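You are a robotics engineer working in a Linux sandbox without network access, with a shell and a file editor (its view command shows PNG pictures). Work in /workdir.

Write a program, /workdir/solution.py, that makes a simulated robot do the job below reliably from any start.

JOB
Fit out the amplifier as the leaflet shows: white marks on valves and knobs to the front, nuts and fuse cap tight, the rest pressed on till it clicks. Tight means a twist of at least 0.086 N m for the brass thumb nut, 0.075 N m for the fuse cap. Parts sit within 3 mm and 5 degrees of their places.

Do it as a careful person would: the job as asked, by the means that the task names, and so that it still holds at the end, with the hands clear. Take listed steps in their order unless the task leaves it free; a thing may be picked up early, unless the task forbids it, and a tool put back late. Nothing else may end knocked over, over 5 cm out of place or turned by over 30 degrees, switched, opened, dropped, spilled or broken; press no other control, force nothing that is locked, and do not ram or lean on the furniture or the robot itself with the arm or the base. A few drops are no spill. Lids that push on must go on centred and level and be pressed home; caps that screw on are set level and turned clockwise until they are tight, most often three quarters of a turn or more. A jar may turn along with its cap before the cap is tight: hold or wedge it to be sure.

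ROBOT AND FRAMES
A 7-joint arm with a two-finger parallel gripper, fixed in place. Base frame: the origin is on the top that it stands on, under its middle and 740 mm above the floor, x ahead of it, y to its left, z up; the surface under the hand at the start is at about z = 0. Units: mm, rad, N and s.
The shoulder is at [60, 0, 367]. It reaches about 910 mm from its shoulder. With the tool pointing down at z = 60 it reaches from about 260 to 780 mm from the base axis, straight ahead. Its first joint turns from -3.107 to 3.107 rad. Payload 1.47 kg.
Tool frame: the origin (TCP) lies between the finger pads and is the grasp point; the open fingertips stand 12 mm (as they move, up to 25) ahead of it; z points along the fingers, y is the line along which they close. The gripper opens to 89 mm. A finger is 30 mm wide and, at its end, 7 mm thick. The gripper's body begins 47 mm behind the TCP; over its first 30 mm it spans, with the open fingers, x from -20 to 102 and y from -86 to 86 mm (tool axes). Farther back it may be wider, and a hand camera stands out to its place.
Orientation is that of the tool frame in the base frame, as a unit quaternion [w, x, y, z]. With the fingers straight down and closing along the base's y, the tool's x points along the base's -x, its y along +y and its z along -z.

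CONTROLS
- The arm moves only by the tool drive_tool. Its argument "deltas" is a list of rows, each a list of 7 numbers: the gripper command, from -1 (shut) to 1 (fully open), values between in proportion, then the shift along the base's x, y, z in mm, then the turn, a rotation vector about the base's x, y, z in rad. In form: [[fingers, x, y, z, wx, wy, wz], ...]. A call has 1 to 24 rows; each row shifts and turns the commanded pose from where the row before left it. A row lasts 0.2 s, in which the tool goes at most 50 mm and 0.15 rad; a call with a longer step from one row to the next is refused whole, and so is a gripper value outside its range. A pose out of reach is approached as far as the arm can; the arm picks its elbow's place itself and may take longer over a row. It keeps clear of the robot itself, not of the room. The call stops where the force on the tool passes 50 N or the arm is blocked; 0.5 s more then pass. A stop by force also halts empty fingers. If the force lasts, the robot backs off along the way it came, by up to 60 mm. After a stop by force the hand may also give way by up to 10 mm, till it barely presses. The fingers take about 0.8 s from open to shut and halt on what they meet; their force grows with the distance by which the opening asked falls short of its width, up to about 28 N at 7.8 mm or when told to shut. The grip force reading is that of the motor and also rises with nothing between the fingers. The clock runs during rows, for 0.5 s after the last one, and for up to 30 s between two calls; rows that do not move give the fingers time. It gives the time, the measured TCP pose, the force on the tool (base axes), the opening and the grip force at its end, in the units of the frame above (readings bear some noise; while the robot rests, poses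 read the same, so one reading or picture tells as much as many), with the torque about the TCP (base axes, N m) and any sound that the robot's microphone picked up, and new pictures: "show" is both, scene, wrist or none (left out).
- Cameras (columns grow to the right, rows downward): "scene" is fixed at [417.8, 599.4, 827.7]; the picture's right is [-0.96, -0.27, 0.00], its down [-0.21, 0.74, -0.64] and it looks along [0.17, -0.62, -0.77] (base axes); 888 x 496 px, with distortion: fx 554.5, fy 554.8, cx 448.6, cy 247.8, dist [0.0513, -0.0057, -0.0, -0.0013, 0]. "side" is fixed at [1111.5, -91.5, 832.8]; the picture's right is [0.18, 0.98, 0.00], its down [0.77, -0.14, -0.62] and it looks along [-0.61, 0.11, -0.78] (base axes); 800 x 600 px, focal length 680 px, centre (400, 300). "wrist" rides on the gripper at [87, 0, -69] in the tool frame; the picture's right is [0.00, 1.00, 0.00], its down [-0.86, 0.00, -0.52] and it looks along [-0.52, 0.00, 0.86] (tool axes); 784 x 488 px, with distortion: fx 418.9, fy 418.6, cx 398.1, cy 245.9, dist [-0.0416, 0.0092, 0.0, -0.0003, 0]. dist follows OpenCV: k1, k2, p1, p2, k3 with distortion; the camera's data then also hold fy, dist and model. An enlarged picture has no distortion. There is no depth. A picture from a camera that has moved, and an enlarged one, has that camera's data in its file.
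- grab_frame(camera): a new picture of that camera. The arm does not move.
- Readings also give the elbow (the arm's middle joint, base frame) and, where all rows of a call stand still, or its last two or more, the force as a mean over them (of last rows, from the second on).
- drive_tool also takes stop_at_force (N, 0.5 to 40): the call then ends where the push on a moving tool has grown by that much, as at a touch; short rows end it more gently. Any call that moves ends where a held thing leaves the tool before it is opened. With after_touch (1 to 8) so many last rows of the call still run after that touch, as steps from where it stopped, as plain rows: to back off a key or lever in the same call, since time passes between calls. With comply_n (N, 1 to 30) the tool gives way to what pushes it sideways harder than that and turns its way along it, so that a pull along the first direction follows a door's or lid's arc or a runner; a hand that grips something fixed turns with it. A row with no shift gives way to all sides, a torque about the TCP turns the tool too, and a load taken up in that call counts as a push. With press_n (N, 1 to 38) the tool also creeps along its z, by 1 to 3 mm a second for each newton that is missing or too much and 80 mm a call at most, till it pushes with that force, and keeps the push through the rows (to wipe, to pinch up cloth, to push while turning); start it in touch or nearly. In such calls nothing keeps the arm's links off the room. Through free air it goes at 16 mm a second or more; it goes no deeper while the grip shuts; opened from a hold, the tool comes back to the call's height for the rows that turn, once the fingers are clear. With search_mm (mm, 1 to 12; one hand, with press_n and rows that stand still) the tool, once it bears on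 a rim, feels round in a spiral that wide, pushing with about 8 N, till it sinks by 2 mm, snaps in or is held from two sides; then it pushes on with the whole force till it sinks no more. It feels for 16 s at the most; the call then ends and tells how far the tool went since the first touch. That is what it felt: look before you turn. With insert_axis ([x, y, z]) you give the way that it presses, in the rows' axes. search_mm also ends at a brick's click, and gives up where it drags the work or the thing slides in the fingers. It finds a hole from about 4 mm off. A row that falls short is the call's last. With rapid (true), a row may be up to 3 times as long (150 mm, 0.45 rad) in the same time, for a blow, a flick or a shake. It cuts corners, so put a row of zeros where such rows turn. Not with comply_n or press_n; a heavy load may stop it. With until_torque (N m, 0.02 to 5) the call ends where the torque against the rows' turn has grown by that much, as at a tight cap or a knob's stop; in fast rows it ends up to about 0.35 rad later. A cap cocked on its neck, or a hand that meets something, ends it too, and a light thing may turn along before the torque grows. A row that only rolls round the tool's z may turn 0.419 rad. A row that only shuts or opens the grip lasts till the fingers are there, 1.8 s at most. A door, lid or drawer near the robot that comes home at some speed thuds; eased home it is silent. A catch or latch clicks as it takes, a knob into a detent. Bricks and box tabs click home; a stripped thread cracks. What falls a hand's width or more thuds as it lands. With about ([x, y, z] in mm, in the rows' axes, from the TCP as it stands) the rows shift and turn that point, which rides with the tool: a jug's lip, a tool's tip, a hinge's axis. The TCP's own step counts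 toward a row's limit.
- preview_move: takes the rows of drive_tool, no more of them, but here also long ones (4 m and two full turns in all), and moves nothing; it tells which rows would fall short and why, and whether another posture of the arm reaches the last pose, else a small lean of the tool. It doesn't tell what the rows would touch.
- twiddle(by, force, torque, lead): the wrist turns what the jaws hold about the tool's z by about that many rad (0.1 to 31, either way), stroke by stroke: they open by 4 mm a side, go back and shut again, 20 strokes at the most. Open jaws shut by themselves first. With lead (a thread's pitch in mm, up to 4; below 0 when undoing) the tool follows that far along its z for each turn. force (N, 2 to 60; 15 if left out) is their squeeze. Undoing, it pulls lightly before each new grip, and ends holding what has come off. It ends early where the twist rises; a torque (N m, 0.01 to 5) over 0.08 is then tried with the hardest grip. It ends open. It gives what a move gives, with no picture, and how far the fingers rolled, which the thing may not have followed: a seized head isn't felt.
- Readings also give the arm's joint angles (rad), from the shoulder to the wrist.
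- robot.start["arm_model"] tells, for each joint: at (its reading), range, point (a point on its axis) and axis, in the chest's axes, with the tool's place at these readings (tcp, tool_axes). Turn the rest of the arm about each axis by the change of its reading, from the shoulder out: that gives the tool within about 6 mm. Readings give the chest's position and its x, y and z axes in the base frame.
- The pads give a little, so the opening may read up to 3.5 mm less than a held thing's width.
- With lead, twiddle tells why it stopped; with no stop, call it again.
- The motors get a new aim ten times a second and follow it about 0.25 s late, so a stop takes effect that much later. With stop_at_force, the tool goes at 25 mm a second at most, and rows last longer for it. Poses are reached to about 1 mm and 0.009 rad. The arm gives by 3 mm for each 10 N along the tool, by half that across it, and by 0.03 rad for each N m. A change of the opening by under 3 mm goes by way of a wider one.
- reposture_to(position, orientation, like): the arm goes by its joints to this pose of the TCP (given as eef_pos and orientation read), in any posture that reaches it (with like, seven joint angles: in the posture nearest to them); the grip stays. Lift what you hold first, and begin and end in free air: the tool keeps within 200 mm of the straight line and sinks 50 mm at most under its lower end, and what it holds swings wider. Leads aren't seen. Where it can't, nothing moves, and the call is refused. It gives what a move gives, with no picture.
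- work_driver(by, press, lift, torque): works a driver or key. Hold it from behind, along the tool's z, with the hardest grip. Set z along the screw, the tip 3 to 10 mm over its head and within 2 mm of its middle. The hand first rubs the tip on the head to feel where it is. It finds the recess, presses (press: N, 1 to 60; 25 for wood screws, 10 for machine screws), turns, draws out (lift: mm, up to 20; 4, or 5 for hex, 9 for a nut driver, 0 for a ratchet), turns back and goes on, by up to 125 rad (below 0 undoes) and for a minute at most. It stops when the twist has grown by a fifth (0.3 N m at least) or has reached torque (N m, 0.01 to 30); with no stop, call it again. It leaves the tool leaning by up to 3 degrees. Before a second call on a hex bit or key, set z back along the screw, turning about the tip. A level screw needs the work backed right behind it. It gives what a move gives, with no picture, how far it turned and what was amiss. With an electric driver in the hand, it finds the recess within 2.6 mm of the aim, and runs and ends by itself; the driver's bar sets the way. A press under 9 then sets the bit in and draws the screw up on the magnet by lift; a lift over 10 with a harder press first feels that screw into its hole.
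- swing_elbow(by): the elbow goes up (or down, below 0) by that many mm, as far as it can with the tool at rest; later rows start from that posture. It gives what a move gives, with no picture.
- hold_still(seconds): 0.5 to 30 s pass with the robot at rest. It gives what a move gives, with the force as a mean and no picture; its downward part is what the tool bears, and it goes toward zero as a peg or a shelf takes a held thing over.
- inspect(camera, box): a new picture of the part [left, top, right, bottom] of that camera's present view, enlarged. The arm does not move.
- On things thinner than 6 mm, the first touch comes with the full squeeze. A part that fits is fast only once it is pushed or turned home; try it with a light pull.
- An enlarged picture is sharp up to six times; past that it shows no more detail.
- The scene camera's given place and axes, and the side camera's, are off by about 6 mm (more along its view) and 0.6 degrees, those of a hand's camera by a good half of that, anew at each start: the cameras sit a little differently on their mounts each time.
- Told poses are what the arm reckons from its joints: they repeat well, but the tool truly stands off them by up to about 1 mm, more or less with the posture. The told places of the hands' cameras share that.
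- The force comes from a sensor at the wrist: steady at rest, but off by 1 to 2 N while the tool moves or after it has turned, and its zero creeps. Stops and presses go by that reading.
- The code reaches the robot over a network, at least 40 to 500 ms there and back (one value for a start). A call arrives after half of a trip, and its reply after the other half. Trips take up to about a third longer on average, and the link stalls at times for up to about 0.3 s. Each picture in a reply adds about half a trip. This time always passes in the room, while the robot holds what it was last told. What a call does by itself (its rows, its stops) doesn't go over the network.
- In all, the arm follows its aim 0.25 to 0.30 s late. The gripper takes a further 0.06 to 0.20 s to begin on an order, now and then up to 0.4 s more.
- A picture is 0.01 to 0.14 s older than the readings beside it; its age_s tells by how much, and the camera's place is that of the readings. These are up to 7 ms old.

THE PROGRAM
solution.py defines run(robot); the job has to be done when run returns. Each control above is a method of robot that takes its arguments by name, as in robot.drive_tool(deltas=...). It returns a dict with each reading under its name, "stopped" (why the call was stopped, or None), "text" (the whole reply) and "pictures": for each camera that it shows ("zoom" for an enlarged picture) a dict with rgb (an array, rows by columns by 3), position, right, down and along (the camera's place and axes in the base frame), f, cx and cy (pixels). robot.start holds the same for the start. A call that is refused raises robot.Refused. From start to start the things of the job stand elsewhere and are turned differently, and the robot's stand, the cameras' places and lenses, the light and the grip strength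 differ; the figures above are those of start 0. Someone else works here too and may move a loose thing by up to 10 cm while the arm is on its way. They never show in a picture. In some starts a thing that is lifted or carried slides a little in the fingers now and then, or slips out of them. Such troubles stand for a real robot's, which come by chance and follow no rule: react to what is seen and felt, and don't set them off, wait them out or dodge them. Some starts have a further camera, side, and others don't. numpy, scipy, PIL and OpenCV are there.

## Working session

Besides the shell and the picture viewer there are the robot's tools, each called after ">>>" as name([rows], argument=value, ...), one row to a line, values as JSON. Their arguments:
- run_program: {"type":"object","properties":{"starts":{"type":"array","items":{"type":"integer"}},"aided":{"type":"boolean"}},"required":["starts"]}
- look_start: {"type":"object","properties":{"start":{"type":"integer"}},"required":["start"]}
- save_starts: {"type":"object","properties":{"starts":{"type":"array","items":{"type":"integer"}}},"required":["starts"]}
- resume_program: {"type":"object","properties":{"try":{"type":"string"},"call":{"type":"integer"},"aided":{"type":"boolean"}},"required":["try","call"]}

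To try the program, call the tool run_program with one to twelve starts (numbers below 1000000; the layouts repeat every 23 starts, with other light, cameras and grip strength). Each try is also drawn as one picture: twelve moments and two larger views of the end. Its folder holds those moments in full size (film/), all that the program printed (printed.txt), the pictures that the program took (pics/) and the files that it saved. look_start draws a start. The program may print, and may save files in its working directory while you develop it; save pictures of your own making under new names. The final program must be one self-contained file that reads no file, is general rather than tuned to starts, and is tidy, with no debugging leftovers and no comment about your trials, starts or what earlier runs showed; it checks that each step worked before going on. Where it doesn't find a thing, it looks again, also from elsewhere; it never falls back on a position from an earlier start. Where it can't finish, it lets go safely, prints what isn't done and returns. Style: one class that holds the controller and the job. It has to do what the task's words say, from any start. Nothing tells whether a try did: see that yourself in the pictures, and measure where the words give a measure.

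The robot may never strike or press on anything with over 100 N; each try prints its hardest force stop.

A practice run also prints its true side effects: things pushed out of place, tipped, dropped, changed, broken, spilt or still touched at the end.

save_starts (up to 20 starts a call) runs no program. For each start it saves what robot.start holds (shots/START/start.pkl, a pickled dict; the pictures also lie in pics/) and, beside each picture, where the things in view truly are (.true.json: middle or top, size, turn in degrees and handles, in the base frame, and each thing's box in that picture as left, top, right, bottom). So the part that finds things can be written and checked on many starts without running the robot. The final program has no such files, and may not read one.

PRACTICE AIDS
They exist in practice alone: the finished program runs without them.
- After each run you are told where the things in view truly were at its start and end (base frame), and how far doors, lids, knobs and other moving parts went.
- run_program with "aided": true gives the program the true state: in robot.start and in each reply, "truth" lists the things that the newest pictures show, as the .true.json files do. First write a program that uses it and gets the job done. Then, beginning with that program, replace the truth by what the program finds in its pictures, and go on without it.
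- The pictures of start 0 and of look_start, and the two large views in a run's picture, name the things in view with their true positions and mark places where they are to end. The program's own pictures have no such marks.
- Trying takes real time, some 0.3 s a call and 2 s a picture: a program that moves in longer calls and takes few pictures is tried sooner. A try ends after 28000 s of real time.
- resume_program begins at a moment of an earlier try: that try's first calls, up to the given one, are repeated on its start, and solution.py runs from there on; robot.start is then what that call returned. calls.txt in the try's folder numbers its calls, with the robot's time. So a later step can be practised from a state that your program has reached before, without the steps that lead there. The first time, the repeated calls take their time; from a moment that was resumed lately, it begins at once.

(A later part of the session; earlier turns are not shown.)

>>> run_program(starts=[10,11,12,14,16,19,20,21], aided=true)

```text
start 10: the program ran to its end; ended at 937 s after 757 calls; force stops 0; side effects: none; picture: runs/021_start10/film.png
truly, at the start (base frame, mm): transformer cover middle [583.0, -215.0, 36.0], turned 138.0 degrees; long fuse middle [711.0, -74.0, 28.0], turned 135.0 degrees; brass thumb nut middle [640.0, -279.0, 19.0], turned 135.0 degrees; blue can capacitor middle [297.0, 64.0, 36.0], turned 135.0 degrees; small valve middle [636.0, -148.0, 53.0], turned 170.0 degrees; large valve middle [687.0, -199.0, 64.0], turned 114.0 degrees; valve guard middle [750.0, -254.0, 50.0], turned 135.0 degrees; brass thumb nut middle [679.0, -318.0, 19.0], turned 135.0 degrees; blue can capacitor middle [244.0, 117.0, 36.0], turned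 135.0 degrees; small valve middle [368.0, 120.0, 53.0], turned 85.0 degrees; large valve middle [317.0, 171.0, 64.0], turned 165.0 degrees; valve guard middle [262.0, 233.0, 50.0], turned 135.0 degrees; fuse cap middle [757.0, -120.0, 24.0], turned 135.0 degrees; red lamp lens middle [803.0, -166.0, 20.0], turned 135.0 degrees; large volume knob middle [435.0, 202.0, 22.0], turned 175.0 degrees; small input knob middle [382.0, 255.0, 21.0], turned 110.0 degrees
truly, at the end (base frame, mm): transformer cover middle [458.0, -59.0, 86.0], turned 135.0 degrees; long fuse middle [607.0, -45.0, 78.0], turned 135.0 degrees; brass thumb nut middle [473.0, -75.0, 116.0], turned -136.0 degrees; blue can capacitor middle [521.0, -123.0, 86.0], turned 125.0 degrees; small valve middle [523.0, -37.0, 103.0], turned 135.0 degrees; large valve middle [565.0, -79.0, 114.0], turned 135.0 degrees; valve guard middle [565.0, -79.0, 100.0], turned -115.0 degrees; brass thumb nut middle [441.0, -44.0, 116.0], turned -152.0 degrees; blue can capacitor middle [393.0, 4.0, 86.0], turned -4.0 degrees; small valve middle [479.0, 6.0, 103.0], turned 135.0 degrees; large valve middle [437.0, 48.0, 114.0], turned 136.0 degrees; valve guard middle [437.0, 48.0, 100.0], turned -175.0 degrees; fuse cap middle [607.0, -45.0, 86.0], turned 155.0 degrees; red lamp lens middle [576.0, -14.0, 70.0], turned 45.0 degrees; large volume knob middle [539.0, 23.0, 75.0], turned 135.0 degrees; small input knob middle [490.0, 72.0, 74.0], turned 136.0 degrees
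real 1263 wall 23 fitted 16

start 11: the program ran to its end; ended at 165 s after 85 calls; force stops 0; side effects: none; picture: runs/021_start11/film.png
truly, at the start (base frame, mm): transformer cover middle [583.0, -215.0, 36.0], turned 138.0 degrees; long fuse middle [711.0, -74.0, 28.0], turned 135.0 degrees; brass thumb nut middle [640.0, -279.0, 19.0], turned 135.0 degrees; blue can capacitor middle [297.0, 64.0, 36.0], turned 135.0 degrees; small valve middle [636.0, -148.0, 53.0], turned 170.0 degrees; large valve middle [687.0, -199.0, 64.0], turned 114.0 degrees; valve guard middle [750.0, -254.0, 50.0], turned 135.0 degrees; brass thumb nut middle [679.0, -318.0, 19.0], turned 135.0 degrees; blue can capacitor middle [244.0, 117.0, 36.0], turned 135.0 degrees; small valve middle [368.0, 120.0, 53.0], turned 85.0 degrees; large valve middle [317.0, 171.0, 64.0], turned 165.0 degrees; valve guard middle [262.0, 233.0, 50.0], turned 135.0 degrees; fuse cap middle [757.0, -120.0, 24.0], turned 135.0 degrees; red lamp lens middle [803.0, -166.0, 20.0], turned 135.0 degrees; large volume knob middle [435.0, 202.0, 22.0], turned 175.0 degrees; small input knob middle [382.0, 255.0, 21.0], turned 110.0 degrees
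truly, at the end (base frame, mm): transformer cover middle [583.0, -215.0, 36.0], turned 138.0 degrees; long fuse middle [711.0, -74.0, 28.0], turned 135.0 degrees; brass thumb nut middle [640.0, -279.0, 19.0], turned 135.0 degrees; blue can capacitor middle [297.0, 64.0, 36.0], turned 135.0 degrees; small valve middle [636.0, -148.0, 53.0], turned 170.0 degrees; large valve middle [687.0, -199.0, 64.0], turned 114.0 degrees; valve guard middle [750.0, -254.0, 50.0], turned 135.0 degrees; brass thumb nut middle [679.0, -318.0, 19.0], turned 135.0 degrees; blue can capacitor middle [244.0, 117.0, 36.0], turned 135.0 degrees; small valve middle [368.0, 120.0, 53.0], turned 85.0 degrees; large valve middle [317.0, 171.0, 64.0], turned 165.0 degrees; valve guard middle [262.0, 233.0, 50.0], turned 135.0 degrees; fuse cap middle [757.0, -120.0, 24.0], turned 135.0 degrees; red lamp lens middle [803.0, -166.0, 20.0], turned 135.0 degrees; large volume knob middle [435.0, 202.0, 22.0], turned 175.0 degrees; small input knob middle [382.0, 255.0, 21.0], turned 110.0 degrees
real 258 wall 21 fitted 0

start 12: the program ran to its end; ended at 145 s after 85 calls; force stops 0; side effects: none; picture: runs/021_start12/film.png
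truly, at the start (base frame, mm): transformer cover middle [583.0, -215.0, 36.0], turned 138.0 degrees; long fuse middle [711.0, -74.0, 28.0], turned 135.0 degrees; brass thumb nut middle [640.0, -279.0, 19.0], turned 135.0 degrees; blue can capacitor middle [297.0, 64.0, 36.0], turned 135.0 degrees; small valve middle [636.0, -148.0, 53.0], turned 170.0 degrees; large valve middle [687.0, -199.0, 64.0], turned 114.0 degrees; valve guard middle [750.0, -254.0, 50.0], turned 135.0 degrees; brass thumb nut middle [679.0, -318.0, 19.0], turned 135.0 degrees; blue can capacitor middle [244.0, 117.0, 36.0], turned 135.0 degrees; small valve middle [368.0, 120.0, 53.0], turned 85.0 degrees; large valve middle [317.0, 171.0, 64.0], turned 165.0 degrees; valve guard middle [262.0, 233.0, 50.0], turned 135.0 degrees; fuse cap middle [757.0, -120.0, 24.0], turned 135.0 degrees; red lamp lens middle [803.0, -166.0, 20.0], turned 135.0 degrees; large volume knob middle [435.0, 202.0, 22.0], turned 175.0 degrees; small input knob middle [382.0, 255.0, 21.0], turned 110.0 degrees
truly, at the end (base frame, mm): transformer cover middle [583.0, -215.0, 36.0], turned 138.0 degrees; long fuse middle [711.0, -74.0, 28.0], turned 135.0 degrees; brass thumb nut middle [640.0, -279.0, 19.0], turned 135.0 degrees; blue can capacitor middle [297.0, 64.0, 36.0], turned 135.0 degrees; small valve middle [636.0, -148.0, 53.0], turned 170.0 degrees; large valve middle [687.0, -199.0, 64.0], turned 114.0 degrees; valve guard middle [750.0, -254.0, 50.0], turned 135.0 degrees; brass thumb nut middle [679.0, -318.0, 19.0], turned 135.0 degrees; blue can capacitor middle [244.0, 117.0, 36.0], turned 135.0 degrees; small valve middle [368.0, 120.0, 53.0], turned 85.0 degrees; large valve middle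 [317.0, 171.0, 64.0], turned 165.0 degrees; valve guard middle [262.0, 233.0, 50.0], turned 135.0 degrees; fuse cap middle [757.0, -120.0, 24.0], turned 135.0 degrees; red lamp lens middle [803.0, -166.0, 20.0], turned 135.0 degrees; large volume knob middle [435.0, 202.0, 22.0], turned 175.0 degrees; small input knob middle [382.0, 255.0, 21.0], turned 110.0 degrees
real 231 wall 29 fitted 0

start 14: the program ran to its end; ended at 164 s after 85 calls; force stops 0; side effects: none; picture: runs/021_start14/film.png
truly, at the start (base frame, mm): transformer cover middle [583.0, -215.0, 36.0], turned 138.0 degrees; long fuse middle [711.0, -74.0, 28.0], turned 135.0 degrees; brass thumb nut middle [640.0, -279.0, 19.0], turned 135.0 degrees; blue can capacitor middle [297.0, 64.0, 36.0], turned 135.0 degrees; small valve middle [636.0, -148.0, 53.0], turned 170.0 degrees; large valve middle [687.0, -199.0, 64.0], turned 114.0 degrees; valve guard middle [750.0, -254.0, 50.0], turned 135.0 degrees; brass thumb nut middle [679.0, -318.0, 19.0], turned 135.0 degrees; blue can capacitor middle [244.0, 117.0, 36.0], turned 135.0 degrees; small valve middle [368.0, 120.0, 53.0], turned 85.0 degrees; large valve middle [317.0, 171.0, 64.0], turned 165.0 degrees; valve guard middle [262.0, 233.0, 50.0], turned 135.0 degrees; fuse cap middle [757.0, -120.0, 24.0], turned 135.0 degrees; red lamp lens middle [803.0, -166.0, 20.0], turned 135.0 degrees; large volume knob middle [435.0, 202.0, 22.0], turned 175.0 degrees; small input knob middle [382.0, 255.0, 21.0], turned 110.0 degrees
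truly, at the end (base frame, mm): transformer cover middle [583.0, -215.0, 36.0], turned 138.0 degrees; long fuse middle [711.0, -74.0, 28.0], turned 135.0 degrees; brass thumb nut middle [640.0, -279.0, 19.0], turned 135.0 degrees; blue can capacitor middle [297.0, 64.0, 36.0], turned 135.0 degrees; small valve middle [636.0, -148.0, 53.0], turned 170.0 degrees; large valve middle [687.0, -199.0, 64.0], turned 114.0 degrees; valve guard middle [750.0, -254.0, 50.0], turned 135.0 degrees; brass thumb nut middle [679.0, -318.0, 19.0], turned 135.0 degrees; blue can capacitor middle [244.0, 117.0, 36.0], turned 135.0 degrees; small valve middle [368.0, 120.0, 53.0], turned 85.0 degrees; large valve middle [317.0, 171.0, 64.0], turned 165.0 degrees; valve guard middle [262.0, 233.0, 50.0], turned 135.0 degrees; fuse cap middle [757.0, -120.0, 24.0], turned 135.0 degrees; red lamp lens middle [803.0, -166.0, 20.0], turned 135.0 degrees; large volume knob middle [435.0, 202.0, 22.0], turned 175.0 degrees; small input knob middle [382.0, 255.0, 21.0], turned 110.0 degrees
real 263 wall 24 fitted 0

start 16: the program ran to its end; ended at 156 s after 85 calls; force stops 0; side effects: none; picture: runs/021_start16/film.png
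truly, at the start (base frame, mm): transformer cover middle [583.0, -215.0, 36.0], turned 138.0 degrees; long fuse middle [711.0, -74.0, 28.0], turned 135.0 degrees; brass thumb nut middle [640.0, -279.0, 19.0], turned 135.0 degrees; blue can capacitor middle [297.0, 64.0, 36.0], turned 135.0 degrees; small valve middle [636.0, -148.0, 53.0], turned 170.0 degrees; large valve middle [687.0, -199.0, 64.0], turned 114.0 degrees; valve guard middle [750.0, -254.0, 50.0], turned 135.0 degrees; brass thumb nut middle [679.0, -318.0, 19.0], turned 135.0 degrees; blue can capacitor middle [244.0, 117.0, 36.0], turned 135.0 degrees; small valve middle [368.0, 120.0, 53.0], turned 85.0 degrees; large valve middle [317.0, 171.0, 64.0], turned 165.0 degrees; valve guard middle [262.0, 233.0, 50.0], turned 135.0 degrees; fuse cap middle [757.0, -120.0, 24.0], turned 135.0 degrees; red lamp lens middle [803.0, -166.0, 20.0], turned 135.0 degrees; large volume knob middle [435.0, 202.0, 22.0], turned 175.0 degrees; small input knob middle [382.0, 255.0, 21.0], turned 110.0 degrees
truly, at the end (base frame, mm): transformer cover middle [583.0, -215.0, 36.0], turned 138.0 degrees; long fuse middle [711.0, -74.0, 28.0], turned 135.0 degrees; brass thumb nut middle [640.0, -279.0, 19.0], turned 135.0 degrees; blue can capacitor middle [297.0, 64.0, 36.0], turned 135.0 degrees; small valve middle [636.0, -148.0, 53.0], turned 170.0 degrees; large valve middle [687.0, -199.0, 64.0], turned 114.0 degrees; valve guard middle [750.0, -254.0, 50.0], turned 135.0 degrees; brass thumb nut middle [679.0, -318.0, 19.0], turned 135.0 degrees; blue can capacitor middle [244.0, 117.0, 36.0], turned 135.0 degrees; small valve middle [368.0, 120.0, 53.0], turned 85.0 degrees; large valve middle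 [317.0, 171.0, 64.0], turned 165.0 degrees; valve guard middle [262.0, 233.0, 50.0], turned 135.0 degrees; fuse cap middle [757.0, -120.0, 24.0], turned 135.0 degrees; red lamp lens middle [803.0, -166.0, 20.0], turned 135.0 degrees; large volume knob middle [435.0, 202.0, 22.0], turned 175.0 degrees; small input knob middle [382.0, 255.0, 21.0], turned 110.0 degrees
real 239 wall 23 fitted 0

start 19: the program ran to its end; ended at 145 s after 86 calls; force stops 0; side effects: none; picture: runs/021_start19/film.png
truly, at the start (base frame, mm): transformer cover middle [583.0, -215.0, 36.0], turned 138.0 degrees; long fuse middle [711.0, -74.0, 28.0], turned 135.0 degrees; brass thumb nut middle [640.0, -279.0, 19.0], turned 135.0 degrees; blue can capacitor middle [297.0, 64.0, 36.0], turned 135.0 degrees; small valve middle [636.0, -148.0, 53.0], turned 170.0 degrees; large valve middle [687.0, -199.0, 64.0], turned 114.0 degrees; valve guard middle [750.0, -254.0, 50.0], turned 135.0 degrees; brass thumb nut middle [679.0, -318.0, 19.0], turned 135.0 degrees; blue can capacitor middle [244.0, 117.0, 36.0], turned 135.0 degrees; small valve middle [368.0, 120.0, 53.0], turned 85.0 degrees; large valve middle [317.0, 171.0, 64.0], turned 165.0 degrees; valve guard middle [262.0, 233.0, 50.0], turned 135.0 degrees; fuse cap middle [757.0, -120.0, 24.0], turned 135.0 degrees; red lamp lens middle [803.0, -166.0, 20.0], turned 135.0 degrees; large volume knob middle [435.0, 202.0, 22.0], turned 175.0 degrees; small input knob middle [382.0, 255.0, 21.0], turned 110.0 degrees
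truly, at the end (base frame, mm): transformer cover middle [583.0, -215.0, 36.0], turned 138.0 degrees; long fuse middle [711.0, -74.0, 28.0], turned 135.0 degrees; brass thumb nut middle [640.0, -279.0, 19.0], turned 135.0 degrees; blue can capacitor middle [297.0, 64.0, 36.0], turned 135.0 degrees; small valve middle [636.0, -148.0, 53.0], turned 170.0 degrees; large valve middle [687.0, -199.0, 64.0], turned 114.0 degrees; valve guard middle [750.0, -254.0, 50.0], turned 135.0 degrees; brass thumb nut middle [679.0, -318.0, 19.0], turned 135.0 degrees; blue can capacitor middle [244.0, 117.0, 36.0], turned 135.0 degrees; small valve middle [368.0, 120.0, 53.0], turned 85.0 degrees; large valve middle [317.0, 171.0, 64.0], turned 165.0 degrees; valve guard middle [262.0, 233.0, 50.0], turned 135.0 degrees; fuse cap middle [757.0, -120.0, 24.0], turned 135.0 degrees; red lamp lens middle [803.0, -166.0, 20.0], turned 135.0 degrees; large volume knob middle [435.0, 202.0, 22.0], turned 175.0 degrees; small input knob middle [382.0, 255.0, 21.0], turned 110.0 degrees
real 245 wall 26 fitted 0

start 20: the program ran to its end; ended at 980 s after 769 calls; force stops 0; side effects: none; picture: runs/021_start20/film.png
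truly, at the start (base frame, mm): transformer cover middle [583.0, -215.0, 36.0], turned 138.0 degrees; long fuse middle [711.0, -74.0, 28.0], turned 135.0 degrees; brass thumb nut middle [640.0, -279.0, 19.0], turned 135.0 degrees; blue can capacitor middle [297.0, 64.0, 36.0], turned 135.0 degrees; small valve middle [636.0, -148.0, 53.0], turned 170.0 degrees; large valve middle [687.0, -199.0, 64.0], turned 114.0 degrees; valve guard middle [750.0, -254.0, 50.0], turned 135.0 degrees; brass thumb nut middle [679.0, -318.0, 19.0], turned 135.0 degrees; blue can capacitor middle [244.0, 117.0, 36.0], turned 135.0 degrees; small valve middle [368.0, 120.0, 53.0], turned 85.0 degrees; large valve middle [317.0, 171.0, 64.0], turned 165.0 degrees; valve guard middle [262.0, 233.0, 50.0], turned 135.0 degrees; fuse cap middle [757.0, -120.0, 24.0], turned 135.0 degrees; red lamp lens middle [803.0, -166.0, 20.0], turned 135.0 degrees; large volume knob middle [435.0, 202.0, 22.0], turned 175.0 degrees; small input knob middle [382.0, 255.0, 21.0], turned 110.0 degrees
truly, at the end (base frame, mm): transformer cover middle [457.0, -59.0, 86.0], turned 135.0 degrees; long fuse middle [606.0, -45.0, 78.0], turned 135.0 degrees; brass thumb nut middle [472.0, -75.0, 116.0], turned -137.0 degrees; blue can capacitor middle [520.0, -123.0, 86.0], turned 125.0 degrees; small valve middle [522.0, -37.0, 103.0], turned 135.0 degrees; large valve middle [564.0, -79.0, 114.0], turned 134.0 degrees; valve guard middle [564.0, -79.0, 100.0], turned -115.0 degrees; brass thumb nut middle [441.0, -44.0, 116.0], turned -153.0 degrees; blue can capacitor middle [393.0, 4.0, 86.0], turned 6.0 degrees; small valve middle [479.0, 6.0, 103.0], turned 135.0 degrees; large valve middle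 [437.0, 48.0, 114.0], turned 136.0 degrees; valve guard middle [437.0, 48.0, 100.0], turned -174.0 degrees; fuse cap middle [607.0, -45.0, 86.0], turned 155.0 degrees; red lamp lens middle [575.0, -14.0, 70.0], turned 45.0 degrees; large volume knob middle [539.0, 23.0, 75.0], turned 135.0 degrees; small input knob middle [489.0, 72.0, 74.0], turned 135.0 degrees
real 1292 wall 26 fitted 16

start 21: the program ran to its end; ended at 1035 s after 804 calls; force stops 0; side effects: none; picture: runs/021_start21/film.png
truly, at the start (base frame, mm): transformer cover middle [583.0, -215.0, 36.0], turned 138.0 degrees; long fuse middle [711.0, -74.0, 28.0], turned 135.0 degrees; brass thumb nut middle [640.0, -279.0, 19.0], turned 135.0 degrees; blue can capacitor middle [297.0, 64.0, 36.0], turned 135.0 degrees; small valve middle [636.0, -148.0, 53.0], turned 170.0 degrees; large valve middle [687.0, -199.0, 64.0], turned 114.0 degrees; valve guard middle [750.0, -254.0, 50.0], turned 135.0 degrees; brass thumb nut middle [679.0, -318.0, 19.0], turned 135.0 degrees; blue can capacitor middle [244.0, 117.0, 36.0], turned 135.0 degrees; small valve middle [368.0, 120.0, 53.0], turned 85.0 degrees; large valve middle [317.0, 171.0, 64.0], turned 165.0 degrees; valve guard middle [262.0, 233.0, 50.0], turned 135.0 degrees; fuse cap middle [757.0, -120.0, 24.0], turned 135.0 degrees; red lamp lens middle [803.0, -166.0, 20.0], turned 135.0 degrees; large volume knob middle [435.0, 202.0, 22.0], turned 175.0 degrees; small input knob middle [382.0, 255.0, 21.0], turned 110.0 degrees
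truly, at the end (base frame, mm): transformer cover middle [457.0, -59.0, 86.0], turned 135.0 degrees; long fuse middle [607.0, -45.0, 78.0], turned 135.0 degrees; brass thumb nut middle [472.0, -75.0, 116.0], turned -140.0 degrees; blue can capacitor middle [521.0, -123.0, 86.0], turned 125.0 degrees; small valve middle [522.0, -37.0, 103.0], turned 134.0 degrees; large valve middle [564.0, -79.0, 114.0], turned 135.0 degrees; valve guard middle [564.0, -79.0, 100.0], turned -115.0 degrees; brass thumb nut middle [441.0, -44.0, 116.0], turned -164.0 degrees; blue can capacitor middle [393.0, 5.0, 87.0], turned 6.0 degrees; small valve middle [479.0, 7.0, 103.0], turned 135.0 degrees; large valve middle [437.0, 48.0, 114.0], turned 139.0 degrees; valve guard middle [437.0, 48.0, 100.0], turned 95.0 degrees; fuse cap middle [607.0, -45.0, 86.0], turned 155.0 degrees; red lamp lens middle [576.0, -14.0, 70.0], turned 44.0 degrees; large volume knob middle [539.0, 23.0, 75.0], turned 135.0 degrees; small input knob middle [489.0, 72.0, 74.0], turned 130.0 degrees
real 1378 wall 34 fitted 16
```

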